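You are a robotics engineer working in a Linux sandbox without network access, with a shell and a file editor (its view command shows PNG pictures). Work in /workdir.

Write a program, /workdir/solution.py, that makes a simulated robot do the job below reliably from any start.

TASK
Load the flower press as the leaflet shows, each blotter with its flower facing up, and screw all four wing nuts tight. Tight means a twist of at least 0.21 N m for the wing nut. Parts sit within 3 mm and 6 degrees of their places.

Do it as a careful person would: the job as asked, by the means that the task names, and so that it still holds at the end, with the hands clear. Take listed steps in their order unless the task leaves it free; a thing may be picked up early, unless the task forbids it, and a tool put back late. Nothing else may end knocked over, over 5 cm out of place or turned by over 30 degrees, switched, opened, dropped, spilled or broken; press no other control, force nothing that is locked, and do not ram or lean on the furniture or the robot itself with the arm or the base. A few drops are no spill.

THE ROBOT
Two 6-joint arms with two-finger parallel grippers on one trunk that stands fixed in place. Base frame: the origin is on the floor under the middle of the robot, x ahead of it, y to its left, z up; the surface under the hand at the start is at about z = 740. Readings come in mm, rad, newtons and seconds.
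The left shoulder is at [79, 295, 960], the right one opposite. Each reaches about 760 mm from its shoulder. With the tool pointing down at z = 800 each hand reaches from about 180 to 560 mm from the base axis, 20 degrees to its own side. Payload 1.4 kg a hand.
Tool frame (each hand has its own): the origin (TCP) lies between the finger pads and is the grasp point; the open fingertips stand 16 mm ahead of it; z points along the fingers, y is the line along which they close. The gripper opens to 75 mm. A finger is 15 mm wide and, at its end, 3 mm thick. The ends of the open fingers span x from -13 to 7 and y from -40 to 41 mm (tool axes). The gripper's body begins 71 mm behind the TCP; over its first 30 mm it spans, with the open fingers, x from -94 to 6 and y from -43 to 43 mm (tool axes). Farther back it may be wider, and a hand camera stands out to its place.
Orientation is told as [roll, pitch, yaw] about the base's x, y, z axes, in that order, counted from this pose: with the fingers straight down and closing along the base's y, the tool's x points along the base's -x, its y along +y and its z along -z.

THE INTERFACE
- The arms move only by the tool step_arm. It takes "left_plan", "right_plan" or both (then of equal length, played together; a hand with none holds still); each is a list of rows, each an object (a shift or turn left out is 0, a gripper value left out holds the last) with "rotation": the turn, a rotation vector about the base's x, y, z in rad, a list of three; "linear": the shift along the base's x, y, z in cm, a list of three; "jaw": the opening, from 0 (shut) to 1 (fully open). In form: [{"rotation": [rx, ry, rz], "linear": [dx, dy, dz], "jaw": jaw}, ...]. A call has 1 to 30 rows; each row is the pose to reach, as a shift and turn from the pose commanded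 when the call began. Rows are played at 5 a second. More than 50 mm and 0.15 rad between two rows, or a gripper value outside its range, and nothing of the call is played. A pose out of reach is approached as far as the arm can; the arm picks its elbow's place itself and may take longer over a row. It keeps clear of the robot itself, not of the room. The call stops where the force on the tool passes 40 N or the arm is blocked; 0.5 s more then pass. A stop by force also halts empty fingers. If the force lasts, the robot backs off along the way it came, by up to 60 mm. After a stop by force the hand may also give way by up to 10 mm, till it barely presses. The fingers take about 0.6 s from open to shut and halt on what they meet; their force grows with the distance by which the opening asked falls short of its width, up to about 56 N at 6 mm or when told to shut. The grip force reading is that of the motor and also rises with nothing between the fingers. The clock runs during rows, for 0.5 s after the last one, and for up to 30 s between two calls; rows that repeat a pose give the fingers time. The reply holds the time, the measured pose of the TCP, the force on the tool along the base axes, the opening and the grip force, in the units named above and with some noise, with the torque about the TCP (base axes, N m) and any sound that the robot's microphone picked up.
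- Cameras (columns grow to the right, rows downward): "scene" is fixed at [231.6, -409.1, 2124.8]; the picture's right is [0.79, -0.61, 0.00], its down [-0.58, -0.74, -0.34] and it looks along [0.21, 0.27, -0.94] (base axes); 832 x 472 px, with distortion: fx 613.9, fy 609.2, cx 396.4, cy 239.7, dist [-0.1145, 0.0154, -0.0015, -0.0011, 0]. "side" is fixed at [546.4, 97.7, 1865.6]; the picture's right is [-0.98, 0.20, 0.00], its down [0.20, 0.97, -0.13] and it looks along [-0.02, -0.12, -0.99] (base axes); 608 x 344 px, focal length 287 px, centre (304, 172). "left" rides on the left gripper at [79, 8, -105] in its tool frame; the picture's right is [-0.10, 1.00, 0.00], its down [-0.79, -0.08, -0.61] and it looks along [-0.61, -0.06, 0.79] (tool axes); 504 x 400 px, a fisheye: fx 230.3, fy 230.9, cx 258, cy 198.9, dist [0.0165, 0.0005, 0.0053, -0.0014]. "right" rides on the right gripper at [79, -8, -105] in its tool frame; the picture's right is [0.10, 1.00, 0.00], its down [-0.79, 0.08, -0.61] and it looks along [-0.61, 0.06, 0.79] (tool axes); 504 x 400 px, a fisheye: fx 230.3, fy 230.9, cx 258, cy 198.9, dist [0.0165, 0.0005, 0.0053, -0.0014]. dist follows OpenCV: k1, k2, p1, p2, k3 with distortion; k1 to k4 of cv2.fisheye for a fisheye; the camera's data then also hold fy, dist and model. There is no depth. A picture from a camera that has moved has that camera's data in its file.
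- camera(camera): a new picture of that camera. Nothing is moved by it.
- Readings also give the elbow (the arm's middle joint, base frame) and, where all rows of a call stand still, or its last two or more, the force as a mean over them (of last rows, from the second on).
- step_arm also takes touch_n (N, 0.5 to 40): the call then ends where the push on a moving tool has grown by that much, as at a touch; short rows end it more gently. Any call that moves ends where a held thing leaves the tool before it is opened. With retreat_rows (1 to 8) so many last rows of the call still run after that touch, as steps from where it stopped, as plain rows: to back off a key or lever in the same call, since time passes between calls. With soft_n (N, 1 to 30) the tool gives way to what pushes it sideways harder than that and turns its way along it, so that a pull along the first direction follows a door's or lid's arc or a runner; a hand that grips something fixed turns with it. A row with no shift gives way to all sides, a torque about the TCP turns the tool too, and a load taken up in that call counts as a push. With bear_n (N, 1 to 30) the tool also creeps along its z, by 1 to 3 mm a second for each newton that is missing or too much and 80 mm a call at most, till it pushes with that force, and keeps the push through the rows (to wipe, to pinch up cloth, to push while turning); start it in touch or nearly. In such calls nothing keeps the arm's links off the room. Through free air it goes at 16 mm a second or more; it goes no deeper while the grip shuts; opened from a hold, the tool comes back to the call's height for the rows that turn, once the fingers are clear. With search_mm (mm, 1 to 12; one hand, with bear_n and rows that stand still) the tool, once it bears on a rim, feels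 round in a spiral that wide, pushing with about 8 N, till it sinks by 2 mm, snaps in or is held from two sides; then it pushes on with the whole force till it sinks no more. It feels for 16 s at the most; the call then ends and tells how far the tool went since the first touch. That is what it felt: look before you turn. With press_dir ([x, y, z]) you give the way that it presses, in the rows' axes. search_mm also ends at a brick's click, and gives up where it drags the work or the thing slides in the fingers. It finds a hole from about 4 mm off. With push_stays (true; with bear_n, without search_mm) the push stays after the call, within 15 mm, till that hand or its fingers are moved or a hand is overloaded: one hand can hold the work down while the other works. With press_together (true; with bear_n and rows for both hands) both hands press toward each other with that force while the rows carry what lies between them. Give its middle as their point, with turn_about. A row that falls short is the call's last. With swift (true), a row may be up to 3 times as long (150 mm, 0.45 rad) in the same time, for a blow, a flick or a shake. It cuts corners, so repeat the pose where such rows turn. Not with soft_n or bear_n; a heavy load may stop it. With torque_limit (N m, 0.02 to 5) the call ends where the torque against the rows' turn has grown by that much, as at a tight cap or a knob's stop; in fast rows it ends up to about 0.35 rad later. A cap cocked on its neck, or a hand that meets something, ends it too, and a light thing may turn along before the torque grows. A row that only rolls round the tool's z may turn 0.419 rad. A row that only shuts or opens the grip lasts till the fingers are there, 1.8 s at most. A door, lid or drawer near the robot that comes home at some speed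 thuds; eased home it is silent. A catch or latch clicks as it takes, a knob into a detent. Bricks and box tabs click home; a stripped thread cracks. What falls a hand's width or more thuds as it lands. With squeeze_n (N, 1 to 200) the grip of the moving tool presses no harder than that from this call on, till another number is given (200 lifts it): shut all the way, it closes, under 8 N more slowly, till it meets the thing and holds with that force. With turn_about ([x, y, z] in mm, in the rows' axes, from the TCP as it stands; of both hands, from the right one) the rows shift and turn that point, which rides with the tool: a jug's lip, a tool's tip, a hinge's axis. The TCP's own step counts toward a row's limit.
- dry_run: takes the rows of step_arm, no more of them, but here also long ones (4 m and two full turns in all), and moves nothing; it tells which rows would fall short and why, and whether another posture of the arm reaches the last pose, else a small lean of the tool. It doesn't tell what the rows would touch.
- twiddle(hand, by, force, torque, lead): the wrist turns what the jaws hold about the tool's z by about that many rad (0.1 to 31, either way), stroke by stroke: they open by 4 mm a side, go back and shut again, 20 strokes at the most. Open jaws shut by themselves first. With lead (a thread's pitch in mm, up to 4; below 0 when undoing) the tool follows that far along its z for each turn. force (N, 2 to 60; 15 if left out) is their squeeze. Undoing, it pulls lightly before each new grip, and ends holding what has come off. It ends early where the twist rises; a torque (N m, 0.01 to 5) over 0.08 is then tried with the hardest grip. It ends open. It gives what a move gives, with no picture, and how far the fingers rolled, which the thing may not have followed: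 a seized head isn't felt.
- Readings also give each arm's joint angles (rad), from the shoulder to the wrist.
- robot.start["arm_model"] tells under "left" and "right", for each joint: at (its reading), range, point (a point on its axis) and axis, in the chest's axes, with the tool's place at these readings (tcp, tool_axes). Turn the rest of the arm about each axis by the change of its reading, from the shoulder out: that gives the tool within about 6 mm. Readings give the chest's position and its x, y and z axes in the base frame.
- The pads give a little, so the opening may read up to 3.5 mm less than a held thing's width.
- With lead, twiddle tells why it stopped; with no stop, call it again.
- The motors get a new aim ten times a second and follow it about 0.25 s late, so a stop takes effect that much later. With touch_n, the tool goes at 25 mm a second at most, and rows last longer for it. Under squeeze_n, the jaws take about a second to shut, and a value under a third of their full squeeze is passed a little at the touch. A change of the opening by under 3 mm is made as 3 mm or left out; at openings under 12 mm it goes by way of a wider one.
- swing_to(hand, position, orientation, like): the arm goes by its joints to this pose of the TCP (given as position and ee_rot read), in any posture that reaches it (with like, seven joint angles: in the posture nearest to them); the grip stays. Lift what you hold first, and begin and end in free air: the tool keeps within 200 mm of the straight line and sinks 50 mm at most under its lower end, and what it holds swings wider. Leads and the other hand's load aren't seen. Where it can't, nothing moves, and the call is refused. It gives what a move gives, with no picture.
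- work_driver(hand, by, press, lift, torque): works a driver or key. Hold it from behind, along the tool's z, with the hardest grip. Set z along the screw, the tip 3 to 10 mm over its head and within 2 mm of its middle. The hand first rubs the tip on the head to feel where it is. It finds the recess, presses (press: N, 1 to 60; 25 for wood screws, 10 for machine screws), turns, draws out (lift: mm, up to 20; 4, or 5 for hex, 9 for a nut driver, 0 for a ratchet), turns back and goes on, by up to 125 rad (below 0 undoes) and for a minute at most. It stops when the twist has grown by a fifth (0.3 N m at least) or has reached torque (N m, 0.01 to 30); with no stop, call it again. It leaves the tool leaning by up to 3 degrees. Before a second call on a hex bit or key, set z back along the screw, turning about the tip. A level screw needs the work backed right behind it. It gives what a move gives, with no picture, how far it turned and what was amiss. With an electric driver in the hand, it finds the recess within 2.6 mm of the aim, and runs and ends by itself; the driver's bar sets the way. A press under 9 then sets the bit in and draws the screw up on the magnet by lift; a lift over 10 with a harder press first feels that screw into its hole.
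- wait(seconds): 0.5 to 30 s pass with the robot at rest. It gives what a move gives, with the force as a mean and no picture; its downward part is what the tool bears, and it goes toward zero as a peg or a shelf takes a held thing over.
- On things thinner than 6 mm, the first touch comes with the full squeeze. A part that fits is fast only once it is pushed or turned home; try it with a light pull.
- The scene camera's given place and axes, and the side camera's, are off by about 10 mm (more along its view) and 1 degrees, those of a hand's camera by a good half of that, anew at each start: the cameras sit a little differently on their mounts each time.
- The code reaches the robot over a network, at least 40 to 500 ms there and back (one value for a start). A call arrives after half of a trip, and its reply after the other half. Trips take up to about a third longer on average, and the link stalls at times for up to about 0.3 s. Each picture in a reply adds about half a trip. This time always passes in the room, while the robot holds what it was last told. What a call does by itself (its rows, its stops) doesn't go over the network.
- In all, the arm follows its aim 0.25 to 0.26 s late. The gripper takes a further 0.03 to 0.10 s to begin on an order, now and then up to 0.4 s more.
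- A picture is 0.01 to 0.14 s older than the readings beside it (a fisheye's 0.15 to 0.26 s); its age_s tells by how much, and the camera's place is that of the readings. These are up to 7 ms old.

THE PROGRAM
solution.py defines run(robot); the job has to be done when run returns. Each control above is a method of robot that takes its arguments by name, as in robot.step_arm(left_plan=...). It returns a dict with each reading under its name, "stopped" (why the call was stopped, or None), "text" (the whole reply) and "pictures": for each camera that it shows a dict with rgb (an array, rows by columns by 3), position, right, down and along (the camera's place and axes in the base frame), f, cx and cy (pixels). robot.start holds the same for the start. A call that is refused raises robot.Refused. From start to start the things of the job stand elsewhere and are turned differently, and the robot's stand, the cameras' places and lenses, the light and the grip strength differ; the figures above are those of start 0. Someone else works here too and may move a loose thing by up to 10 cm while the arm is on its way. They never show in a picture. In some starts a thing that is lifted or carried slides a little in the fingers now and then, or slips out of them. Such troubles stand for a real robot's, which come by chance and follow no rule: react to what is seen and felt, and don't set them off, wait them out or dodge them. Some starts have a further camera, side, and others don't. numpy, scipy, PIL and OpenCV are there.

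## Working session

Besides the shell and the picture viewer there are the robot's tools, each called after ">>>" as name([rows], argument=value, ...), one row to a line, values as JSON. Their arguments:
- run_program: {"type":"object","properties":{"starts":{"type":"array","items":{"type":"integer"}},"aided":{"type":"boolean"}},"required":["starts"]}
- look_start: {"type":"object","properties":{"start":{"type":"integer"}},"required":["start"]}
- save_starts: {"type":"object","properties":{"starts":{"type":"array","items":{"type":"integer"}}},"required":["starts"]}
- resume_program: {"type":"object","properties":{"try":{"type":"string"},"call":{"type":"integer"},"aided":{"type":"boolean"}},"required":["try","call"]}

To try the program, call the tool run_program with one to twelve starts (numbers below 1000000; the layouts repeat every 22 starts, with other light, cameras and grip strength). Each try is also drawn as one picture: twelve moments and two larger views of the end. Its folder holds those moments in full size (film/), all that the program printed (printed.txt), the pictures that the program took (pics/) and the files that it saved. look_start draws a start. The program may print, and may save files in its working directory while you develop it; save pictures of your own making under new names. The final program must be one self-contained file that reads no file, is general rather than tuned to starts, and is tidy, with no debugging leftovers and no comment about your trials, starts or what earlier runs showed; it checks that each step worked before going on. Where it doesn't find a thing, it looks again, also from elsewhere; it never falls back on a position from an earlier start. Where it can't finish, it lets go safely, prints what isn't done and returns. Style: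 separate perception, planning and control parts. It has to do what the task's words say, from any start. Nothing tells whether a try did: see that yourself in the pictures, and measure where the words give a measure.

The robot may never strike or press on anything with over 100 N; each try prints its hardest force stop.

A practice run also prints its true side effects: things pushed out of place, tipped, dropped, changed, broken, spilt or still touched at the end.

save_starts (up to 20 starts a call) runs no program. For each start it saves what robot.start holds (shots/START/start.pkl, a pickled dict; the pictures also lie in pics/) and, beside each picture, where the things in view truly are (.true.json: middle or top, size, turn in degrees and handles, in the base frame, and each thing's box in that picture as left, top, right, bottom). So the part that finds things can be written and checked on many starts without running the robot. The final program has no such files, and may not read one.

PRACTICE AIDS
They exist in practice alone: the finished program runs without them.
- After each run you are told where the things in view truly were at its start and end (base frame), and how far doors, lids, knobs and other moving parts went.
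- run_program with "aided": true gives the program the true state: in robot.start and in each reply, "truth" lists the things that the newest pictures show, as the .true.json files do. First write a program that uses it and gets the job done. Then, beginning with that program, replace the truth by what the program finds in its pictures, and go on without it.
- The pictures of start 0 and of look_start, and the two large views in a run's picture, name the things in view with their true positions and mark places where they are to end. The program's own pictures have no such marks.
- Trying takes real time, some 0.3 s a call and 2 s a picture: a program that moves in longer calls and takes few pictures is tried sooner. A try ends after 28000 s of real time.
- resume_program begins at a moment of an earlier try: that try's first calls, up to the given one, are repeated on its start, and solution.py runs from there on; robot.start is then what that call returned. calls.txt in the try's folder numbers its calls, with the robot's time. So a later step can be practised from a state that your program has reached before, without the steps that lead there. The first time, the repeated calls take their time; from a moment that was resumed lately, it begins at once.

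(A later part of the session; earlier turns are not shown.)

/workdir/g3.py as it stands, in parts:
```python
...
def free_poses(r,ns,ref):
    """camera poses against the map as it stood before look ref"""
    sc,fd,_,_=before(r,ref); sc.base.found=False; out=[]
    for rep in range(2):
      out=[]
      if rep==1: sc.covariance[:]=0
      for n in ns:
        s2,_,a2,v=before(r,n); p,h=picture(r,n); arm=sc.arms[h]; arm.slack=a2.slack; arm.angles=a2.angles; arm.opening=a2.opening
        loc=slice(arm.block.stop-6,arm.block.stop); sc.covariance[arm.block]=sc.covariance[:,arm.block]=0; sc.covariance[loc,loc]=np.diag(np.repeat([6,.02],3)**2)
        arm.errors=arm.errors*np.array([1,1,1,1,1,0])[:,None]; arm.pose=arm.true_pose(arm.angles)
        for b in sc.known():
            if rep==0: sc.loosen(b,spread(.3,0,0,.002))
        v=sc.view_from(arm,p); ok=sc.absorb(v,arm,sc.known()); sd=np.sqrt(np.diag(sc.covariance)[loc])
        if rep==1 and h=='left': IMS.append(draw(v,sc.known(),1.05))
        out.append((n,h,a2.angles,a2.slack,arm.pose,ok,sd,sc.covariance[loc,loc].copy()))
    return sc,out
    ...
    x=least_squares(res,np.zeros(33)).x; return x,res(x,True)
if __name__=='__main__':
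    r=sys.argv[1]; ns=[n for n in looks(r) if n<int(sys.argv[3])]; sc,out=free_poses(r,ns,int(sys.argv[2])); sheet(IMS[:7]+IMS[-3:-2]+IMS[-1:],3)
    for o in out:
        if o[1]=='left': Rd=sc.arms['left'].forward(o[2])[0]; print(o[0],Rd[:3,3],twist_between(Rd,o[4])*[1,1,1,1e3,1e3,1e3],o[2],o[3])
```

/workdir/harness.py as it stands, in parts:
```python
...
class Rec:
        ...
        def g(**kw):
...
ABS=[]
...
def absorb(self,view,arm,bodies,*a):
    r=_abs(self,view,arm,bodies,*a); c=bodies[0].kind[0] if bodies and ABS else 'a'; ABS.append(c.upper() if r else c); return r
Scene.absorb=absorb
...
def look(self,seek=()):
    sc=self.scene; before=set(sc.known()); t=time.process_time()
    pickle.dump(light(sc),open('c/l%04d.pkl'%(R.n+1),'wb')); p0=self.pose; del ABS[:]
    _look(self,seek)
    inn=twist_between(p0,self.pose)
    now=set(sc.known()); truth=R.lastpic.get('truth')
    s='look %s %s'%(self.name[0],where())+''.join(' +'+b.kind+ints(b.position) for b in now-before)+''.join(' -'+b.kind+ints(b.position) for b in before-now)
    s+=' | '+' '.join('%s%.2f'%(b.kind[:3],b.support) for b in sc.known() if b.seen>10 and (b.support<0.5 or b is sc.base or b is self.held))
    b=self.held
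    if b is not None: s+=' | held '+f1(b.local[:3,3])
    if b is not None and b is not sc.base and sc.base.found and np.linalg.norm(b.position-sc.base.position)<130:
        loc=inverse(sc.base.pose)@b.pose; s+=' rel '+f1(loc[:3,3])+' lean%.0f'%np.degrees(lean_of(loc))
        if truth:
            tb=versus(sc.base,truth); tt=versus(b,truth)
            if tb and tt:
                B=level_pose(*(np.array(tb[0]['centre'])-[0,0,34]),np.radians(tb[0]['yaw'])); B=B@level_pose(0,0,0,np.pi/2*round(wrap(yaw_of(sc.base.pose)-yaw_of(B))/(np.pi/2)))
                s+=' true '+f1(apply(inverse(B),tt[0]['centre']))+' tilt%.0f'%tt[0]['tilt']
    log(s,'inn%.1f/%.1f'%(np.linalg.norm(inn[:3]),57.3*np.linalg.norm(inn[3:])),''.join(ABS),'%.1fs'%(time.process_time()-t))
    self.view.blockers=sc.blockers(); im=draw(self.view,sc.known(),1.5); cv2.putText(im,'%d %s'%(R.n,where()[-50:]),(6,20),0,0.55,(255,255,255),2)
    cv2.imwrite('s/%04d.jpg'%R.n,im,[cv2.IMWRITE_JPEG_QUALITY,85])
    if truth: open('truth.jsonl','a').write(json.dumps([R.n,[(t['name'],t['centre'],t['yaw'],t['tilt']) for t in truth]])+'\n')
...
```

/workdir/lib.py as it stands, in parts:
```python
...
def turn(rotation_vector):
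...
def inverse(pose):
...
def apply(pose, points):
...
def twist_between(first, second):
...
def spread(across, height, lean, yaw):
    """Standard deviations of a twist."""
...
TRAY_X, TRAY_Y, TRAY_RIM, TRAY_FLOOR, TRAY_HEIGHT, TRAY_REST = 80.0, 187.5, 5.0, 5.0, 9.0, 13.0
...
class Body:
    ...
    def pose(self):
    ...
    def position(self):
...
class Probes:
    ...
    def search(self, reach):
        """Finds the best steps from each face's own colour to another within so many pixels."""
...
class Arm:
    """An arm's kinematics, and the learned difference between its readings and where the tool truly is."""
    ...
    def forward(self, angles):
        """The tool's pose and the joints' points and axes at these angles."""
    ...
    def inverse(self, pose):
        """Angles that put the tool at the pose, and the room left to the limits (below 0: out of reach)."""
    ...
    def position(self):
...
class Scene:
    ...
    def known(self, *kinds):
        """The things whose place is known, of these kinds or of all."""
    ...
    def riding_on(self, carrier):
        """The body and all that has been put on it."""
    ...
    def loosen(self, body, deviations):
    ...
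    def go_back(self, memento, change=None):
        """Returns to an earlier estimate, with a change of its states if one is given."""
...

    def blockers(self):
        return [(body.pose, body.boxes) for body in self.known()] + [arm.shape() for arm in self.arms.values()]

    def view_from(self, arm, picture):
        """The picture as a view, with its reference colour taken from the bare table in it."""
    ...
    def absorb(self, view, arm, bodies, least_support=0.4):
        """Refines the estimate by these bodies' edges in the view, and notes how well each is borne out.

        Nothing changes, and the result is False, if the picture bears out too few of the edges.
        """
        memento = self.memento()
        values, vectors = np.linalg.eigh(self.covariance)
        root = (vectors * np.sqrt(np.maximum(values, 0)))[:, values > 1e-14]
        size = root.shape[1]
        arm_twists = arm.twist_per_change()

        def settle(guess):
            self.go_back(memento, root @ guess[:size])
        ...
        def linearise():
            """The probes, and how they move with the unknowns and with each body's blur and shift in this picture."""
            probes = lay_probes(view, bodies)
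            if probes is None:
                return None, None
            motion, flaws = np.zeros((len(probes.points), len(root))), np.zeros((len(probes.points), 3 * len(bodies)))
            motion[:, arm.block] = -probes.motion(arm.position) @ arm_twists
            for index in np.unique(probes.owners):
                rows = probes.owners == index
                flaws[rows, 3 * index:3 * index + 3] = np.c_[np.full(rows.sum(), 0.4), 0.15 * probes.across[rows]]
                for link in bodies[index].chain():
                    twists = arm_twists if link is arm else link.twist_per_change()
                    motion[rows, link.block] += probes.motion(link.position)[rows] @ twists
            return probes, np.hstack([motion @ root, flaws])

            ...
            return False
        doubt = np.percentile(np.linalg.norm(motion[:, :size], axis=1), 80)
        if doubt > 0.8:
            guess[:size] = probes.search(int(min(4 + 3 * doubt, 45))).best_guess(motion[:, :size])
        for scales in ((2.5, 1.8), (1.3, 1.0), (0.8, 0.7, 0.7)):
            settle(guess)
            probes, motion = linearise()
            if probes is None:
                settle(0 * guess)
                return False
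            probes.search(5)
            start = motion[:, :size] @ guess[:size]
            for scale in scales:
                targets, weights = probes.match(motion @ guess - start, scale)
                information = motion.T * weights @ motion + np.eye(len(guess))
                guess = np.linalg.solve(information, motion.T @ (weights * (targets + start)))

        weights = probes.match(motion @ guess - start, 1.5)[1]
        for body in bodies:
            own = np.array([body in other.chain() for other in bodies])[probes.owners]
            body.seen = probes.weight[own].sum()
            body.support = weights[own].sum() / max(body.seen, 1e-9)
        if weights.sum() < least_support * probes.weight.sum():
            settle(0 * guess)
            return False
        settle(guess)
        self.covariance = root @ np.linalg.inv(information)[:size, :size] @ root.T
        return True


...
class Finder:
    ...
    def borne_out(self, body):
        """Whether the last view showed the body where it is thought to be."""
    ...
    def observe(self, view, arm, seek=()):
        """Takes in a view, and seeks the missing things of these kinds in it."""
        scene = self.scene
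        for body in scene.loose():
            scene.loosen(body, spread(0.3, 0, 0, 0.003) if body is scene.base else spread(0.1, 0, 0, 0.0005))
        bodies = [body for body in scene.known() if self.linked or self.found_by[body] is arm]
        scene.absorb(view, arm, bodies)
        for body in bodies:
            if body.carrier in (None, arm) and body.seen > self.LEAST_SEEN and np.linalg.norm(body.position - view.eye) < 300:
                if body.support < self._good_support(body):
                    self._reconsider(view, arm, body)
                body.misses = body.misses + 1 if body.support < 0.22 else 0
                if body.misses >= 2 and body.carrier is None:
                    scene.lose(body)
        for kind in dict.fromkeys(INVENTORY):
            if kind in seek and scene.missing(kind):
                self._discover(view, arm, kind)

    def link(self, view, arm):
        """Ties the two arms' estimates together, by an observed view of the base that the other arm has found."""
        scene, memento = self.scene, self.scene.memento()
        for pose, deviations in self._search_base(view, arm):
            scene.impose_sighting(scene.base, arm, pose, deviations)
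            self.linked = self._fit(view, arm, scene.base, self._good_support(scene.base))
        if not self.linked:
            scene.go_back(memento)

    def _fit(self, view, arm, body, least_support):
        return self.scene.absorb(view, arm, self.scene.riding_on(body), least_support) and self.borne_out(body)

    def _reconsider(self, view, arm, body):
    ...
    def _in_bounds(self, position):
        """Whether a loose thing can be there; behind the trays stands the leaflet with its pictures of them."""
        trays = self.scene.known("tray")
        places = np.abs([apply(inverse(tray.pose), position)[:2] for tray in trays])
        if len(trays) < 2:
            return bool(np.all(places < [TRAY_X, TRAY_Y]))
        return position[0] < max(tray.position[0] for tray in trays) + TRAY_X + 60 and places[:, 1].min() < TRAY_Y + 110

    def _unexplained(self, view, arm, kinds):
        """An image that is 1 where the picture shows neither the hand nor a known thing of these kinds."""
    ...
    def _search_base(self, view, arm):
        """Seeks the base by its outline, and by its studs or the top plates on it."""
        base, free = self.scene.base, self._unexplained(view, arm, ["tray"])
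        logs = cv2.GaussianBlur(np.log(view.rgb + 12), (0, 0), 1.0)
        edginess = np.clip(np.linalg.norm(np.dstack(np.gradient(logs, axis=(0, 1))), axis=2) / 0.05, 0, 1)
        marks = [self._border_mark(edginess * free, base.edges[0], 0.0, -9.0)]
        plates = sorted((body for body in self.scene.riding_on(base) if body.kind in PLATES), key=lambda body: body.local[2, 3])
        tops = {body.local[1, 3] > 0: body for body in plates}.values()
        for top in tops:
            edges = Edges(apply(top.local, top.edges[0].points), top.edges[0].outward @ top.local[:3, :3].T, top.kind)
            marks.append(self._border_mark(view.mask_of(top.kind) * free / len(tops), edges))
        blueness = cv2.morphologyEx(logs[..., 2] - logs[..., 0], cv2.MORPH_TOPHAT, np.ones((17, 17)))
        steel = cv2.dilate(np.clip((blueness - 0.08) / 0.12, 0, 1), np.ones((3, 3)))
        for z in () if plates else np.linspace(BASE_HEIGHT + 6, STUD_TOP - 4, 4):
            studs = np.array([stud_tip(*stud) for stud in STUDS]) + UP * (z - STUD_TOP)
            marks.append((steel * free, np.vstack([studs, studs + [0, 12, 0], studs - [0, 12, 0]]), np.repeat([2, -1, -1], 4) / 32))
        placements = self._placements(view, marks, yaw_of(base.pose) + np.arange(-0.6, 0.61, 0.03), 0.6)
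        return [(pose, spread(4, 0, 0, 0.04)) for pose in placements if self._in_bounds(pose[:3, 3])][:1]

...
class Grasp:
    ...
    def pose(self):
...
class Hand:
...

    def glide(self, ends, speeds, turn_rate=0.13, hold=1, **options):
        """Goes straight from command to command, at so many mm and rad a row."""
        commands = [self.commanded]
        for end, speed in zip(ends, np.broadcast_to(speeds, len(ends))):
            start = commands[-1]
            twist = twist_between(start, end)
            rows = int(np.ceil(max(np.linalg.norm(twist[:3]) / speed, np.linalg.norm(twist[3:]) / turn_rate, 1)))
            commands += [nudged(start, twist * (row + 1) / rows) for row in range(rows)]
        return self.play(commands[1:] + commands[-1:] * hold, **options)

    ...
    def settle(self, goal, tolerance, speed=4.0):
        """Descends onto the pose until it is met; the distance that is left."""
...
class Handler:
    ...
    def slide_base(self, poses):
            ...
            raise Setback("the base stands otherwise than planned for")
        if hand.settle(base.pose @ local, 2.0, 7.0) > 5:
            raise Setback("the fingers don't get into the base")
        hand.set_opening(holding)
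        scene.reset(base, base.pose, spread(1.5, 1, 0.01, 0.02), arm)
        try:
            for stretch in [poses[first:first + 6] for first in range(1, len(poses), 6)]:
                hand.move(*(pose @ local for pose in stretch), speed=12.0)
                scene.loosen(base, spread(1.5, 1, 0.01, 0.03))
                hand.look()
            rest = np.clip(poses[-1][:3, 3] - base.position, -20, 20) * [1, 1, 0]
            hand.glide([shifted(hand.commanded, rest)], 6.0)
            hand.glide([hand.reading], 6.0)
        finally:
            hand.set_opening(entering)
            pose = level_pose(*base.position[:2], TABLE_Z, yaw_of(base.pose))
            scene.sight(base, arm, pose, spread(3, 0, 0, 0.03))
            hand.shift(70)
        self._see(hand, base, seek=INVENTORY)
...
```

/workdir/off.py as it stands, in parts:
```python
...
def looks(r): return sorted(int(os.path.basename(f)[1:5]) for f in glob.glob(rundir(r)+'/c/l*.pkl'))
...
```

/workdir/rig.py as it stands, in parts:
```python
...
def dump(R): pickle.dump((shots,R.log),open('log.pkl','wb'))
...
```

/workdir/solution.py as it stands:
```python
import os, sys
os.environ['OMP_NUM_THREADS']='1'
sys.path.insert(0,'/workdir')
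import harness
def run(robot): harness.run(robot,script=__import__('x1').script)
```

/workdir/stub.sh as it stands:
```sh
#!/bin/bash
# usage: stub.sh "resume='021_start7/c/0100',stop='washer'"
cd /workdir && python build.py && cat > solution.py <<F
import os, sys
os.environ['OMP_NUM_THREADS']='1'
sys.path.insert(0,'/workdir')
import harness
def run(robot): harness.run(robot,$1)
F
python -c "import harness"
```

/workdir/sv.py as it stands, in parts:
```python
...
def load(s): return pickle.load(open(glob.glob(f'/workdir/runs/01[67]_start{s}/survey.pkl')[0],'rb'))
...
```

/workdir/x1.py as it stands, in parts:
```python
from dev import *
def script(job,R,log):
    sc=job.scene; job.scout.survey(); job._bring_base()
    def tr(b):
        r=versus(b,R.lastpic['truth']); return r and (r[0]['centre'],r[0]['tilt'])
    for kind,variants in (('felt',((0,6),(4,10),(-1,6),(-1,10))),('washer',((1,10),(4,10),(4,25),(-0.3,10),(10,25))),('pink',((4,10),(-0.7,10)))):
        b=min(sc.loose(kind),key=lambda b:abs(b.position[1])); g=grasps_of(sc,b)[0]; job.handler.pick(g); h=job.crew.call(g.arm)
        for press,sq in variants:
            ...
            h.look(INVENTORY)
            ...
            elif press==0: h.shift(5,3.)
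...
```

```bash
cd /workdir && cat > ed.py <<'E'
def sub(f,a,b):
    f=[g for g in __import__('glob').glob('/workdir/src/*.py') if g.split('/')[-1].split('_')[0]==f][0] if len(f)<4 else f
    s=open(f).read(); assert s.count(a)==1,(f,a[:70],s.count(a)); open(f,'w').write(s.replace(a,b))
E
python - <<'E'
from ed import sub
sub('p3b',"""        places = np.abs([apply(inverse(tray.pose), position)[:2] for tray in trays])
        if len(trays) < 2:
            return bool(np.all(places < [TRAY_X, TRAY_Y]))
        return position[0] < max(tray.position[0] for tray in trays) + TRAY_X + 60 and places[:, 1].min() < TRAY_Y + 110
""","""        if len(trays) < 2:
            return all(np.abs(apply(inverse(trays[0].pose), position)[:2]) < [TRAY_X, TRAY_Y])
        xs, ys, _ = np.array([tray.position for tray in trays]).T
        return position[0] < xs.max() + TRAY_X + 60 and ys.min() - TRAY_Y - 110 < position[1] < ys.max() + TRAY_Y + 110
""")
sub('p3b',"np.arange(-0.6, 0.61, 0.03), 0.6)","np.arange(-0.6, 0.61, 0.03), 0.75)")
sub('p3b',"""        scene.absorb(view, arm, bodies)
        for body in bodies:
""","""        self._follow(view, arm, bodies)
        for body in bodies:
""")
sub('p3b',"""    def link(self, view, arm):
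""","""    def _follow(self, view, arm, bodies):
        \"\"\"Fits the known things to the view; if they fit badly as a whole, the arm may be further off than thought.\"\"\"
        scene, memento = self.scene, self.scene.memento()
        support = scene.absorb(view, arm, bodies)
        if support < 0.5:
            scene.go_back(memento)
            scene.unsettle(arm, 8.0)
            if scene.absorb(view, arm, bodies, support + 0.1) < support + 0.1:
                scene.go_back(memento)
                scene.absorb(view, arm, bodies)

    def link(self, view, arm):
""")
sub('p3b',"""        return self.scene.absorb(view, arm, self.scene.riding_on(body), least_support) and self.borne_out(body)
""","""        return self.scene.absorb(view, arm, self.scene.riding_on(body), least_support) >= least_support and self.borne_out(body)
""")
sub('p3',"""        Nothing changes, and the result is False, if the picture bears out too few of the edges.
""","""        The result is the share of the edges that the picture bears out; nothing changes if that is too low.
""")
sub('p3',"""        if probes is None:
            return False
        doubt""","""        if probes is None:
            return 0.0
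        doubt""")
sub('p3',"""                settle(0 * guess)
                return False
            probes.search(5)""","""                settle(0 * guess)
                return 0.0
            probes.search(5)""")
sub('p3',"""        if weights.sum() < least_support * probes.weight.sum():
            settle(0 * guess)
            return False
        settle(guess)
        self.covariance = root @ np.linalg.inv(information)[:size, :size] @ root.T
        return True
""","""        support = weights.sum() / probes.weight.sum()
        settle(guess * (support >= least_support))
        if support >= least_support:
            self.covariance = root @ np.linalg.inv(information)[:size, :size] @ root.T
        return support
""")
sub('p3',"""    def blockers(self):
""","""    def unsettle(self, arm, times):
        \"\"\"Allows for the arm being further off at its present posture than usual, as under a load.\"\"\"
        local = slice(arm.block.stop - 6, arm.block.stop)
        self.covariance[local, local] += np.diag((times * Arm.DEVIATION[5]) ** 2)

    def blockers(self):
""")
sub('p5',"""turn_rate=0.13, hold=1, **options):
        \"\"\"Goes straight from command to command, at so many mm and rad a row.\"\"\"""","""turn_rate=0.13, hold=3, **options):
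        \"\"\"Goes straight from command to command, at so many mm and rad a row, and holds still for the arm to come to rest.\"\"\"""")
sub('p6',"""                scene.loosen(base, spread(1.5, 1, 0.01, 0.03))
""","""                scene.loosen(base, spread(1.5, 1, 0.01, 0.03))
                scene.unsettle(arm, 3.0)
""")
sub('harness.py',"""c=bodies[0].kind[0] if bodies and ABS else 'a'; ABS.append(c.upper() if r else c); return r""","""c='a' if len(bodies)>len(self.riding_on(self.base)) or not bodies else bodies[0].kind[0]; ABS.append((c.upper() if r>=(a[0] if a else .4) else c)+('%d'%(r*100) if c=='a' else '')); return r""")
sub('harness.py',"""p0=self.pose; del""","""ref=min(sc.known() or [self],key=lambda b:np.linalg.norm(b.pose[:3,3]-self.pose[:3,3])+1e3*(b is self.held)); p0=inverse(ref.pose)@self.pose; del""")
sub('harness.py',"inn=twist_between(p0,self.pose)","inn=twist_between(p0,inverse(ref.pose)@self.pose)")
E
sed -i 's/^def script(job,R,log):/def script(job,R,log):\n    import lib/' x1.py; ./stub.sh "script=__import__('x1').script"
```

```text
(no output)
```

>>> run_program(starts=[6,8], aided=true)

```text
start 6: the program ran to its end; ended at 554 s after 350 calls; force stops 0; side effects: none; picture: runs/023_start6/film.png
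truly, at the start (base frame, mm): press base middle [551.0, -10.0, 774.0], turned -95.0 degrees; felt pad middle [545.0, 445.0, 756.0], turned -88.0 degrees; pink flower blotter middle [538.0, -331.0, 755.0], turned -90.0 degrees; felt pad middle [547.0, 379.0, 756.0], turned -88.0 degrees; yellow flower blotter middle [538.0, -265.0, 755.0], turned -90.0 degrees; press board middle [553.0, 181.0, 759.0], turned -88.0 degrees; felt pad middle [549.0, 313.0, 756.0], turned -88.0 degrees; blue flower blotter middle [538.0, -463.0, 755.0], turned -90.0 degrees; felt pad middle [551.0, 247.0, 756.0], turned -88.0 degrees; purple flower blotter middle [538.0, -397.0, 755.0], turned -90.0 degrees; press board middle [538.0, -199.0, 759.0], turned -90.0 degrees; brass washer middle [534.0, 125.0, 754.0], turned -88.0 degrees; brass washer middle [574.0, 126.0, 754.0], turned -88.0 degrees; brass washer middle [518.0, -144.0, 754.0], turned -90.0 degrees; brass washer middle [558.0, -144.0, 754.0], turned -90.0 degrees; wing nut middle [494.0, 124.0, 753.0], turned -88.0 degrees
truly, at the end (base frame, mm): press base middle [328.0, 1.0, 774.0], turned -90.0 degrees; felt pad middle [545.0, 445.0, 756.0], turned -88.0 degrees; pink flower blotter middle [333.0, -195.0, 742.0], turned -90.0 degrees; felt pad middle [547.0, 379.0, 756.0], turned -88.0 degrees; yellow flower blotter middle [538.0, -266.0, 755.0], turned -90.0 degrees; press board middle [553.0, 181.0, 759.0], turned -88.0 degrees; felt pad middle [549.0, 313.0, 756.0], turned -88.0 degrees; blue flower blotter middle [538.0, -464.0, 755.0], turned -90.0 degrees; felt pad middle [335.0, 194.0, 743.0], turned -90.0 degrees; purple flower blotter middle [538.0, -398.0, 755.0], turned -90.0 degrees; press board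 middle [538.0, -200.0, 759.0], turned -90.0 degrees; brass washer middle [335.0, 284.0, 741.0], turned -88.0 degrees; brass washer middle [574.0, 126.0, 754.0], turned -88.0 degrees; brass washer middle [518.0, -145.0, 754.0], turned -90.0 degrees; brass washer middle [558.0, -145.0, 754.0], turned -90.0 degrees; wing nut middle [494.0, 124.0, 753.0], turned -88.0 degrees
felt press 0 sq 6 tip742.7 dz0.2 F3 w 40.9 39.1 39.1  ([332.0, 196.0, 743.0], 0) ([327.0, 197.0, 767.0], 1) 95
felt press 4 sq 10 tip742.8 dz-0.3 F8 w 40.3 40.3 37.4  ([334.0, 193.0, 743.0], 0) ([330.0, 194.0, 757.0], 0) 116
felt press -1 sq 6 tip743.0 dz1.3 F1 w 40.0 38.9 38.9  ([335.0, 193.0, 743.0], 0) ([333.0, 194.0, 770.0], 0) 136
felt press -1 sq 10 tip742.9 dz1.3 F1 w 37.4 37.4 37.4  ([335.0, 194.0, 743.0], 0) ([334.0, 195.0, 769.0], 0) 157
washer press 1 sq 10 tip742.3 dz0.1 F4 w 17.1 17.1 17.1  ([334.0, 284.0, 741.0], 0) ([332.0, 284.0, 763.0], 0) 193
washer press 4 sq 10 tip742.1 dz-0.3 F10 w 17.1 17.1 17.1  ([336.0, 283.0, 741.0], 0) ([333.0, 284.0, 757.0], 0) 213
washer press 4 sq 25 tip742.1 dz-0.3 F9 w 16.8 16.8 16.8  ([334.0, 284.0, 741.0], 0) ([330.0, 284.0, 757.0], 0) 233
washer press -0.3 sq 10 tip742.6 dz0.2 F1 w 17.4 17.4 17.4  ([335.0, 285.0, 741.0], 0) ([333.0, 285.0, 767.0], 0) 256
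washer press 10 sq 25 tip742.1 dz-0.6 F19 w 16.8 16.8 16.8  ([332.0, 284.0, 741.0], 0) ([332.0, 284.0, 746.0], 0) 278
pink press 4 sq 10 tip742.4 dz-0.2 F8 w 45.2 45.2 45.2  ([334.0, -194.0, 742.0], 0) ([331.0, -194.0, 757.0], 0) 315
pink press -0.7 sq 10 tip742.4 dz0.2 F3 w 45.5 45.5 45.5  ([331.0, -194.0, 742.0], 0) ([329.0, -195.0, 768.0], 1) 339
The press is loaded and all four wing nuts are tight.
calls 350 clock 553 real 669

start 8: the program ran to its end; ended at 585 s after 360 calls; force stops 0; side effects: none; picture: runs/023_start8/film.png
truly, at the start (base frame, mm): press base middle [528.0, 2.0, 774.0], turned -90.0 degrees; felt pad middle [538.0, 443.0, 756.0], turned -90.0 degrees; pink flower blotter middle [547.0, -332.0, 755.0], turned -98.0 degrees; felt pad middle [538.0, 377.0, 756.0], turned -90.0 degrees; yellow flower blotter middle [556.0, -267.0, 755.0], turned -98.0 degrees; press board middle [538.0, 179.0, 759.0], turned -90.0 degrees; felt pad middle [538.0, 311.0, 756.0], turned -90.0 degrees; blue flower blotter middle [529.0, -463.0, 755.0], turned -98.0 degrees; felt pad middle [538.0, 245.0, 756.0], turned -90.0 degrees; purple flower blotter middle [538.0, -397.0, 755.0], turned -98.0 degrees; press board middle [564.0, -201.0, 759.0], turned -98.0 degrees; brass washer middle [518.0, 124.0, 754.0], turned -90.0 degrees; brass washer middle [558.0, 124.0, 754.0], turned -90.0 degrees; brass washer middle [552.0, -144.0, 754.0], turned -98.0 degrees; brass washer middle [592.0, -149.0, 754.0], turned -98.0 degrees; wing nut middle [478.0, 124.0, 753.0], turned -90.0 degrees
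truly, at the end (base frame, mm): press base middle [353.0, 5.0, 774.0], turned -91.0 degrees; felt pad middle [538.0, 443.0, 756.0], turned -90.0 degrees; pink flower blotter middle [341.0, -190.0, 742.0], turned -90.0 degrees; felt pad middle [538.0, 377.0, 756.0], turned -90.0 degrees; yellow flower blotter middle [556.0, -267.0, 755.0], turned -98.0 degrees; press board middle [538.0, 179.0, 759.0], turned -90.0 degrees; felt pad middle [538.0, 311.0, 756.0], turned -90.0 degrees; blue flower blotter middle [529.0, -463.0, 755.0], turned -98.0 degrees; felt pad middle [342.0, 200.0, 743.0], turned -90.0 degrees; purple flower blotter middle [538.0, -397.0, 755.0], turned -98.0 degrees; press board middle [564.0, -201.0, 759.0], turned -98.0 degrees; brass washer middle [518.0, 124.0, 754.0], turned -90.0 degrees; brass washer middle [345.0, 286.0, 741.0], turned -89.0 degrees; brass washer middle [552.0, -144.0, 754.0], turned -98.0 degrees; brass washer middle [592.0, -149.0, 754.0], turned -98.0 degrees; wing nut middle [478.0, 124.0, 753.0], turned -90.0 degrees
felt press 0 sq 6 tip742.8 dz0.4 F3 w 40.9 38.3 38.0  ([344.0, 198.0, 743.0], 0) ([341.0, 199.0, 767.0], 0) 94
felt press 4 sq 10 tip742.5 dz-0.5 F10 w 40.3 40.3 37.4  ([342.0, 199.0, 743.0], 0) ([340.0, 200.0, 758.0], 0) 114
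felt press -1 sq 6 tip742.4 dz1.3 F-0 w 38.6 38.6 38.6  ([342.0, 199.0, 743.0], 0) ([340.0, 199.0, 769.0], 0) 139
felt press -1 sq 10 tip742.3 dz0.6 F1 w 39.1 36.8 36.8  ([343.0, 200.0, 743.0], 0) ([340.0, 200.0, 769.0], 0) 162
washer press 1 sq 10 tip741.7 dz0.1 F4 w 17.1 17.1 17.1  ([342.0, 286.0, 741.0], 0) ([341.0, 286.0, 762.0], 0) 198
washer press 4 sq 10 tip741.8 dz-0.7 F9 w 17.4 17.4 17.4  ([343.0, 286.0, 741.0], 0) ([340.0, 286.0, 758.0], 0) 218
washer press 4 sq 25 tip741.9 dz-0.5 F9 w 16.8 16.8 16.8  ([345.0, 285.0, 741.0], 0) ([341.0, 286.0, 758.0], 0) 240
washer press -0.3 sq 10 tip741.4 dz0.2 F4 w 17.4 17.4 17.4  ([345.0, 286.0, 741.0], 0) ([343.0, 288.0, 764.0], 0) 263
washer press 10 sq 25 tip741.7 dz-2.4 F19 w 16.8 16.8 16.8  ([345.0, 285.0, 741.0], 0) ([344.0, 286.0, 745.0], 0) 283
pink press 4 sq 10 tip742.6 dz-0.4 F8 w 45.5 45.5 45.5  ([342.0, -190.0, 742.0], 0) ([339.0, -191.0, 755.0], 0) 326
pink press -0.7 sq 10 tip742.3 dz0.7 F2 w 45.2 45.2 45.2  ([342.0, -193.0, 742.0], 0) ([339.0, -192.0, 767.0], 0) 349
The press is loaded and all four wing nuts are tight.
calls 360 clock 585 real 690
```

```bash
cd /workdir
for s in 6 8; do grep ' look ' runs/023_start$s/trace.txt | grep -o 'inn[0-9./]* [A-Za-z0-9]*' | cut -c4- | head -48 | tr '\n' ';'; echo; done; grep -h desc\  runs/023_start8/trace.txt | head -44 | cut -c1-120
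```

```text
0.0/0.0 a0a0a0TFFFFB;4.0/1.3 a0a0a0TPBYPB;6.0/0.3 A91B;5.0/5.1 A92;1.0/0.1 A89WWNN;0.7/0.1 A81;1.8/0.1 A75WWN;1.1/0.2 A81;1.5/0.2 A82N;1.1/0.1 A80;2.6/0.4 A71W;1.1/0.2 A61;0.4/0.1 A46a46A46;0.4/0.0 A48a48A48;3.8/0.5 A51;0.7/0.1 A83;0.7/0.1 A82;0.2/0.1 A79F;0.2/0.1 A81F;0.5/0.2 A68F;2.6/0.1 A64FF;0.5/0.1 A62ff;0.2/0.0 A62f;0.4/0.1 A55f;0.2/0.0 A58f;0.1/0.0 A64F;0.4/0.0 A69F;0.5/0.1 A68FF;0.3/0.1 A62ff;0.1/0.0 A61f;0.6/0.1 A57f;0.3/0.0 A59f;0.1/0.0 A64F;0.3/0.0 A70F;1.8/0.0 A67ff;0.3/0.1 A63ff;0.1/0.0 A62f;0.3/0.0 A55f;0.1/0.0 A58f;0.2/0.0 A64F;0.4/0.0 A70F;0.5/0.0 A67ff;0.4/0.1 A62ff;0.1/0.1 A61f;0.1/0.0 A56f;0.2/0.0 A58f;0.3/0.0 A64F;0.1/0.0 A69F;
0.0/0.0 a0a0a0TFFFFB;3.0/1.0 a0a0a0TPBYPB;6.3/0.7 A92B;3.7/2.8 A94;3.2/0.2 A87WWN;3.4/0.4 A81;2.7/0.1 A79WWN;1.2/0.2 A83N;4.6/0.4 A83N;2.7/0.2 A82;7.3/0.6 A77;3.4/0.4 A67;1.0/0.2 A57;2.5/0.2 A61;8.0/0.5 a38A80;3.2/0.1 A81;2.3/0.1 A79F;3.3/0.2 A79F;2.2/0.2 A70F;3.0/0.1 A66ff;0.7/0.1 A64ff;0.5/0.0 A65ff;0.5/0.0 A60f;0.1/0.1 A61f;0.7/0.1 A67F;0.6/0.1 A71F;0.9/0.2 A68ff;0.7/0.1 A65ff;0.5/0.1 A65ff;0.5/0.0 A60f;0.5/0.0 A61f;0.7/0.1 A67F;0.5/0.0 A72F;0.9/0.1 A69ff;0.5/0.0 A64ff;0.2/0.0 A62f;0.3/0.0 A58f;0.2/0.0 A62f;0.3/0.0 A67f;0.4/0.0 A71F;1.1/0.2 A70ff;0.7/0.0 A65ff;0.4/0.0 A65ff;0.4/0.1 A58f;0.1/0.0 A63f;0.5/0.1 A68f;0.3/0.0 A72F;3.1/0.2 A77;
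#41    desc l from 36 miss [-1.0,-1.0,1.1,0.1,0.4,0.1] used [0.0,0.0,0.0] lag [1.4,1.1,-1.2]
#43    desc l from 33 miss [-1.2,1.1,-3.4,0.2,0.4,-0.0] used [1.4,1.1,-1.2] lag [2.4,-0.0,2.2]
#44    desc l from -3 miss [1.3,-1.3,4.6,-0.3,-0.3,-0.1] used [2.4,-0.0,2.2] lag [0.7,1.6,-2.7]
#45    desc l from 5 miss [-1.3,0.8,-3.8,-0.1,-0.0,-0.1] used [0.7,1.6,-2.7] lag [2.1,0.6,1.2]
#46    desc l from -4 miss [0.5,-0.1,5.0,-0.0,-0.3,-0.1] used [2.1,0.6,1.2] lag [1.2,1.0,-3.9]
#61    desc l from 38 miss [2.8,-1.3,0.4,0.2,-0.1,0.0] used [1.2,1.0,-3.9] lag [0.5,1.9,-4.3]
#63    desc l from 7 miss [1.6,-0.5,-0.9,0.2,-0.2,0.2] used [0.5,1.9,-4.3] lag [-0.5,2.3,-3.4]
#64    desc l from 13 miss [0.1,0.9,-1.5,-0.0,-0.0,0.1] used [-0.5,2.3,-3.4] lag [0.5,1.2,-1.9]
#65    desc l from -2 miss [1.1,0.6,2.4,-0.3,-0.0,-0.4] used [0.5,1.2,-1.9] lag [-0.4,0.6,-4.6]
#66    desc l from 2 miss [0.3,0.8,-1.1,0.0,0.1,0.1] used [-0.4,0.6,-4.6] lag [-0.2,0.5,-3.3]
#67    desc l from -1 miss [-0.5,0.8,-0.6,0.1,0.3,0.1] used [-0.2,0.5,-3.3] lag [0.5,-0.1,-2.7]
#69    desc l from -0 miss [1.8,0.4,1.4,-0.0,-0.4,0.1] used [0.5,-0.1,-2.7] lag [-1.1,0.4,-4.3]
#70    desc l from 1 miss [-1.5,0.8,-3.3,0.1,0.2,0.2] used [-1.1,0.4,-4.3] lag [0.8,-0.7,-0.9]
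#71    desc l from -3 miss [0.8,0.6,0.5,0.1,0.1,-0.1] used [0.8,-0.7,-0.9] lag [0.2,-0.9,-1.5]
#77    desc l from 33 miss [-1.3,-0.7,1.3,-0.3,-0.1,-0.0] used [0.2,-0.9,-1.5] lag [1.8,-0.1,-2.1]
#78    desc l from 13 miss [-0.2,-0.7,2.1,-0.2,0.2,-0.0] used [1.8,-0.1,-2.1] lag [1.5,-0.1,-4.1]
#84    desc l from 18 miss [1.6,-1.0,-0.2,-0.3,-0.1,0.0] used [1.5,-0.1,-2.1] lag [0.3,2.0,-1.8]
#86    desc l from 9 miss [0.6,-0.2,0.9,-0.3,-0.1,0.0] used [0.3,2.0,-1.8] lag [-0.4,2.1,-2.7]
#87    desc l from 10 miss [-0.9,1.8,5.7,0.6,0.2,-0.1] used [-0.4,2.1,-2.7] lag [0.6,0.5,-8.1]
#97    desc l from 33 miss [1.0,-0.3,-0.7,0.1,-0.2,-0.2] used [0.6,0.5,-2.7] lag [-0.2,0.4,-1.4]
#98    desc l from 11 miss [-0.8,0.0,-0.4,0.2,0.4,0.1] used [-0.2,0.4,-1.4] lag [0.6,0.4,-0.8]
#104    desc l from 15 miss [0.6,-0.0,-0.0,-0.2,-0.2,-0.0] used [0.6,0.4,-1.4] lag [-0.2,-0.1,-1.2]
#106    desc l from 9 miss [0.7,-0.3,-0.0,-0.2,-0.2,0.1] used [-0.2,-0.1,-1.2] lag [-0.9,0.5,-1.3]
#107    desc l from 9 miss [-0.6,0.4,5.4,0.1,-0.0,0.2] used [-0.9,0.5,-1.3] lag [-0.2,0.6,-6.5]
#117    desc l from 30 miss [1.5,-0.7,1.6,0.1,0.0,0.1] used [-0.2,0.6,-1.3] lag [-1.4,1.6,-2.2]
#118    desc l from 14 miss [-1.9,0.4,-0.4,0.0,0.0,0.2] used [-1.4,1.6,-2.2] lag [0.3,0.8,-1.7]
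#124    desc l from 17 miss [0.9,0.1,-1.6,0.1,0.3,-0.2] used [0.3,0.8,-2.2] lag [-0.6,0.7,-0.4]
#126    desc l from 8 miss [0.7,-0.1,1.2,0.0,-0.0,-0.1] used [-0.6,0.7,-0.4] lag [-1.3,1.1,-1.6]
#127    desc l from 1 miss [-1.0,0.3,-0.2,-0.1,-0.1,-0.0] used [-1.3,1.1,-1.6] lag [-0.6,0.6,-1.6]
#128    desc l from -0 miss [-0.9,0.3,-0.1,0.0,0.1,0.0] used [-0.6,0.6,-1.6] lag [0.6,0.4,-1.3]
#129    desc l from 9 miss [-0.9,0.2,5.3,0.1,0.3,-0.1] used [0.6,0.4,-1.3] lag [1.4,0.3,-6.3]
#131    desc l from -1 miss [2.5,-1.1,-0.5,-0.2,-0.3,-0.1] used [1.4,0.3,-1.3] lag [-1.4,0.9,-0.9]
#132    desc l from -0 miss [0.3,0.1,-0.5,0.1,-0.1,0.0] used [-1.4,0.9,-0.9] lag [-2.2,0.7,-0.9]
#133    desc l from -0 miss [-1.4,0.6,0.3,0.1,-0.1,0.1] used [-2.2,0.7,-0.9] lag [-0.8,0.4,-1.3]
#134    desc l from 0 miss [-1.5,-0.3,0.6,-0.1,0.3,0.1] used [-0.8,0.4,-1.3] lag [1.2,0.7,-1.2]
#142    desc l from 31 miss [1.6,-1.1,0.0,-0.3,-0.2,0.2] used [1.2,0.7,-1.2] lag [-0.3,1.7,-0.7]
#143    desc l from 12 miss [-0.2,0.7,0.8,-0.2,-0.1,-0.3] used [-0.3,1.7,-0.7] lag [-0.4,0.3,-1.5]
#149    desc l from 16 miss [1.2,-0.6,0.7,-0.0,-0.1,0.1] used [-0.4,0.3,-0.7] lag [-1.6,1.1,-1.3]
#151    desc l from 10 miss [-0.7,0.3,0.4,0.1,0.1,-0.0] used [-1.6,1.1,-1.3] lag [-0.9,1.1,-1.6]
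#152    desc l from 9 miss [-0.1,0.2,5.2,0.1,0.1,-0.1] used [-0.9,1.1,-1.6] lag [-0.8,0.8,-6.7]
#154    desc l from -1 miss [-0.2,-0.4,-0.4,-0.1,-0.0,-0.0] used [-0.8,0.8,-1.6] lag [-1.1,0.9,-1.5]
#155    desc l from -0 miss [-1.5,0.2,-0.3,0.0,0.1,0.0] used [-1.1,0.9,-1.5] lag [0.3,1.1,-1.5]
#156    desc l from -0 miss [0.1,-0.0,0.4,-0.0,0.1,-0.0] used [0.3,1.1,-1.5] lag [0.2,0.5,-1.6]
#157    desc l from 0 miss [1.5,-0.6,-0.2,-0.0,0.1,-0.0] used [0.2,0.5,-1.6] lag [-1.2,1.2,-1.2]
```

```bash
cd /workdir && python - <<'E'
s=open('g3.py').read()
s=s[:s.index("if __name__")].replace("v=sc.view_from(arm,p); ok=sc.absorb(v,arm,sc.known())","v=sc.view_from(arm,p); ok=sc.absorb(v,arm,sc.known())>0.5").replace("sc.base.found=False;","sc.base.found=False; min(sc.known('felt'),key=lambda b:b.position[1]).found=False; [setattr(b,'found',False) for b in sc.known('washer')];")+'''if __name__=='__main__':
    r=sys.argv[1]; ns=[n for n in looks(r) if n<75 or 162<n<185]; sc,out=free_poses(r,ns,int(sys.argv[2])); pickle.dump((sc,out),open('fp.pkl','wb'))
    for o in out:
        if o[1]=='left' and o[6][0]<1.2:
            Rd=sc.arms['left'].forward(o[2])[0]; e=twist_between(Rd,o[4]); B=turn(UP*o[2][0]); print(o[0],Rd[:3,3].round(),(B@e[:3]).round(1),(B@e[3:]*1e3).round(),o[2],o[3].round().astype(int))
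'''
open('g3.py','w').write(s)
E
OMP_NUM_THREADS=1 python g3.py 023_start8 42; awk '/^#(4[0-9]|6[0-9]|7[0-3]) /' runs/023_start8/trace.txt | grep -v desc\  | cut -c1-110
```

```text
24 [493.  -5. 927.] [-19.2   2.3  -6.7] [-12.  91. -23.] [0.62 0.95 0.64 1.17 1.67 0.25] [ 1  1 -1 -1  1  1]
30 [474. 113. 869.] [-13.5   3.6   1.1] [-24.  82. -15.] [0.42 0.9  0.96 1.2  1.59 0.17] [ 1  1 -1  1 -1  1]
32 [551. 119. 870.] [-17.9   0.3  -4.9] [-17.  89. -24.] [0.36 0.96 0.85 1.01 1.63 0.16] [-1  1 -1 -1  1 -1]
40 [470. -15. 872.] [-22.3   1.3  -3.5] [-19.  92. -16.] [0.63 1.11 0.55 1.29 1.66 0.65] [ 1  1 -1  1  1  1]
42 [470. -17. 837.] [-19.5   3.4  -3.4] [-18.  90. -18.] [0.64 1.11 0.69 1.16 1.66 0.65] [ 1  1  1 -1  1  1]
49 [414. -15. 810.] [-14.3   9.8  -3.8] [ -6.  87. -18.] [0.72 0.82 1.35 0.75 1.72 0.73] [ 1 -1  1 -1  1  1]
51 [331. -20. 810.] [-14.8  10.2  -2.3] [ -9.  95. -19.] [0.85 0.62 1.69 0.61 1.73 0.85] [ 1 -1  1 -1  1  1]
60 [540. 240. 824.] [-21.8  -0.5   0. ] [-26.  89. -15.] [0.12 1.11 0.74 1.22 1.6  0.14] [-1  1 -1  1 -1 -1]
62 [551. 240. 787.] [-22.6  -0.9  -0.2] [-26.  89. -16.] [0.12 1.19 0.73 1.13 1.6  0.14] [-1  1 -1 -1 -1 -1]
68 [547. 241. 766.] [-21.6   0.1   0.1] [-26.  89. -14.] [0.12 1.2  0.79 1.07 1.6  0.14] [0 0 1 1 1 1]
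74 [548. 239. 790.] [-22.8   0.4  -0.4] [-27.  90. -12.] [0.12 1.2  0.7  1.17 1.6  0.13] [ 1 -1 -1  1  0 -1]
164 [344. 191. 803.] [-10.8   2.    1.4] [-24.  78. -18.] [0.33 0.42 2.05 0.59 1.6  0.35] [ 0 -1 -1  1  0  1]
170 [562. 112. 835.] [-15.4   3.1  -5.9] [-14.  88. -24.] [0.37 0.96 1.   0.81 1.7  0.36] [ 1  1 -1  1  1  1]
172 [560. 112. 793.] [-13.9   4.   -5.5] [-15.  87. -23.] [0.37 1.   1.1  0.67 1.7  0.36] [ 1  1  1 -1  1  1]
175 [558. 114. 771.] [-13.9   3.1  -5.1] [-14.  88. -25.] [0.37 1.03 1.12 0.62 1.7  0.36] [ 0  1  1 -1  1  1]
178 [556. 115. 793.] [-14.3   3.1  -5.8] [-15.  88. -25.] [0.37 1.   1.1  0.69 1.7  0.37] [ 1 -1 -1  1  1  1]
180 [340. 285. 806.] [-10.9  -1.9  -5.4] [-16.  80. -28.] [0.07 0.12 2.47 0.17 1.62 0.08] [-1 -1  1 -1 -1 -1]
#40 look l _bring_base>slide_base +nut[470,122,753] | bas0.64 nut0.46 inn4.6/0.4 A83N 0.5s
#41    mv l 7 [470.0,-17.1,837.4] w49.9 F [0,-1,0] T-0.02 _bring_base>slide_base>descend
#42 look l _bring_base>slide_base | bas0.66 nut0.46 inn2.7/0.2 A82 0.2s
#43    mv l 8 [466.4,-14.5,800.6] w49.9 F [3,-2,0] T0.00 _bring_base>slide_base>settle>descend
#44    mv l 8 [469.3,-17.2,809.1] w49.9 F [1,-0,-0] T-0.04 _bring_base>slide_base>settle>descend
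#45    mv l 8 [466.4,-14.7,800.4] w49.9 F [1,-2,0] T0.01 _bring_base>slide_base>settle>descend
#46    mv l 8 [468.5,-15.9,809.3] w49.9 F [-0,-1,0] T-0.04 _bring_base>slide_base>settle>descend
#47    mv l 2 [468.5,-14.9,808.9] w69.9 F [-2,2,0] T0.02 _bring_base>slide_base>set_opening
#48    mv l 15 [413.8,-14.7,810.5] w69.9 F [4,-1,2] T-0.06 _bring_base>slide_base>move
#49 look l _bring_base>slide_base | bas0.59 | held [-53.2,0.1,74.3] inn7.3/0.6 A77 0.3s
#60 look l pick>check | bas0.61 inn8.0/0.5 a38A80 0.4s
#61    mv l 7 [550.6,239.6,787.1] w59.2 F [-2,1,0] T0.00 pick>descend
#62 look l pick>check |  inn3.2/0.1 A81 0.1s
#63    mv l 5 [551.8,240.3,779.5] w59.2 F [-1,1,0] T0.01 pick>settle>descend
#64    mv l 7 [548.9,242.0,764.8] w59.2 F [0,-0,0] T0.02 pick>settle>descend
#65    mv l 8 [549.6,241.6,769.0] w59.2 F [-2,-1,1] T0.02 pick>settle>descend
#66    mv l 8 [548.2,241.1,765.3] w59.2 F [0,-1,0] T-0.02 pick>settle>descend
#67    mv l 8 [547.1,240.9,765.8] w59.2 F [-2,2,1] T0.02 pick>settle>descend
#68 look l pick |  inn2.3/0.1 A79F 1.5s
#69    mv l 8 [551.5,239.3,768.0] w59.2 F [-1,0,1] T0.00 pick>settle>descend
#70    mv l 8 [547.6,240.0,763.0] w59.2 F [2,-0,0] T-0.01 pick>settle>descend
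#71    mv l 8 [549.6,239.4,767.0] w59.2 F [-3,2,1] T0.00 pick>settle>descend
#72    mv l 2 [550.2,239.1,766.4] w40.0 F [-1,0,-0] T0.01 pick>set_opening
#73    mv l 7 [547.8,239.3,790.1] w40.0 F [-0,1,-1] T-0.01 pick>shift
```

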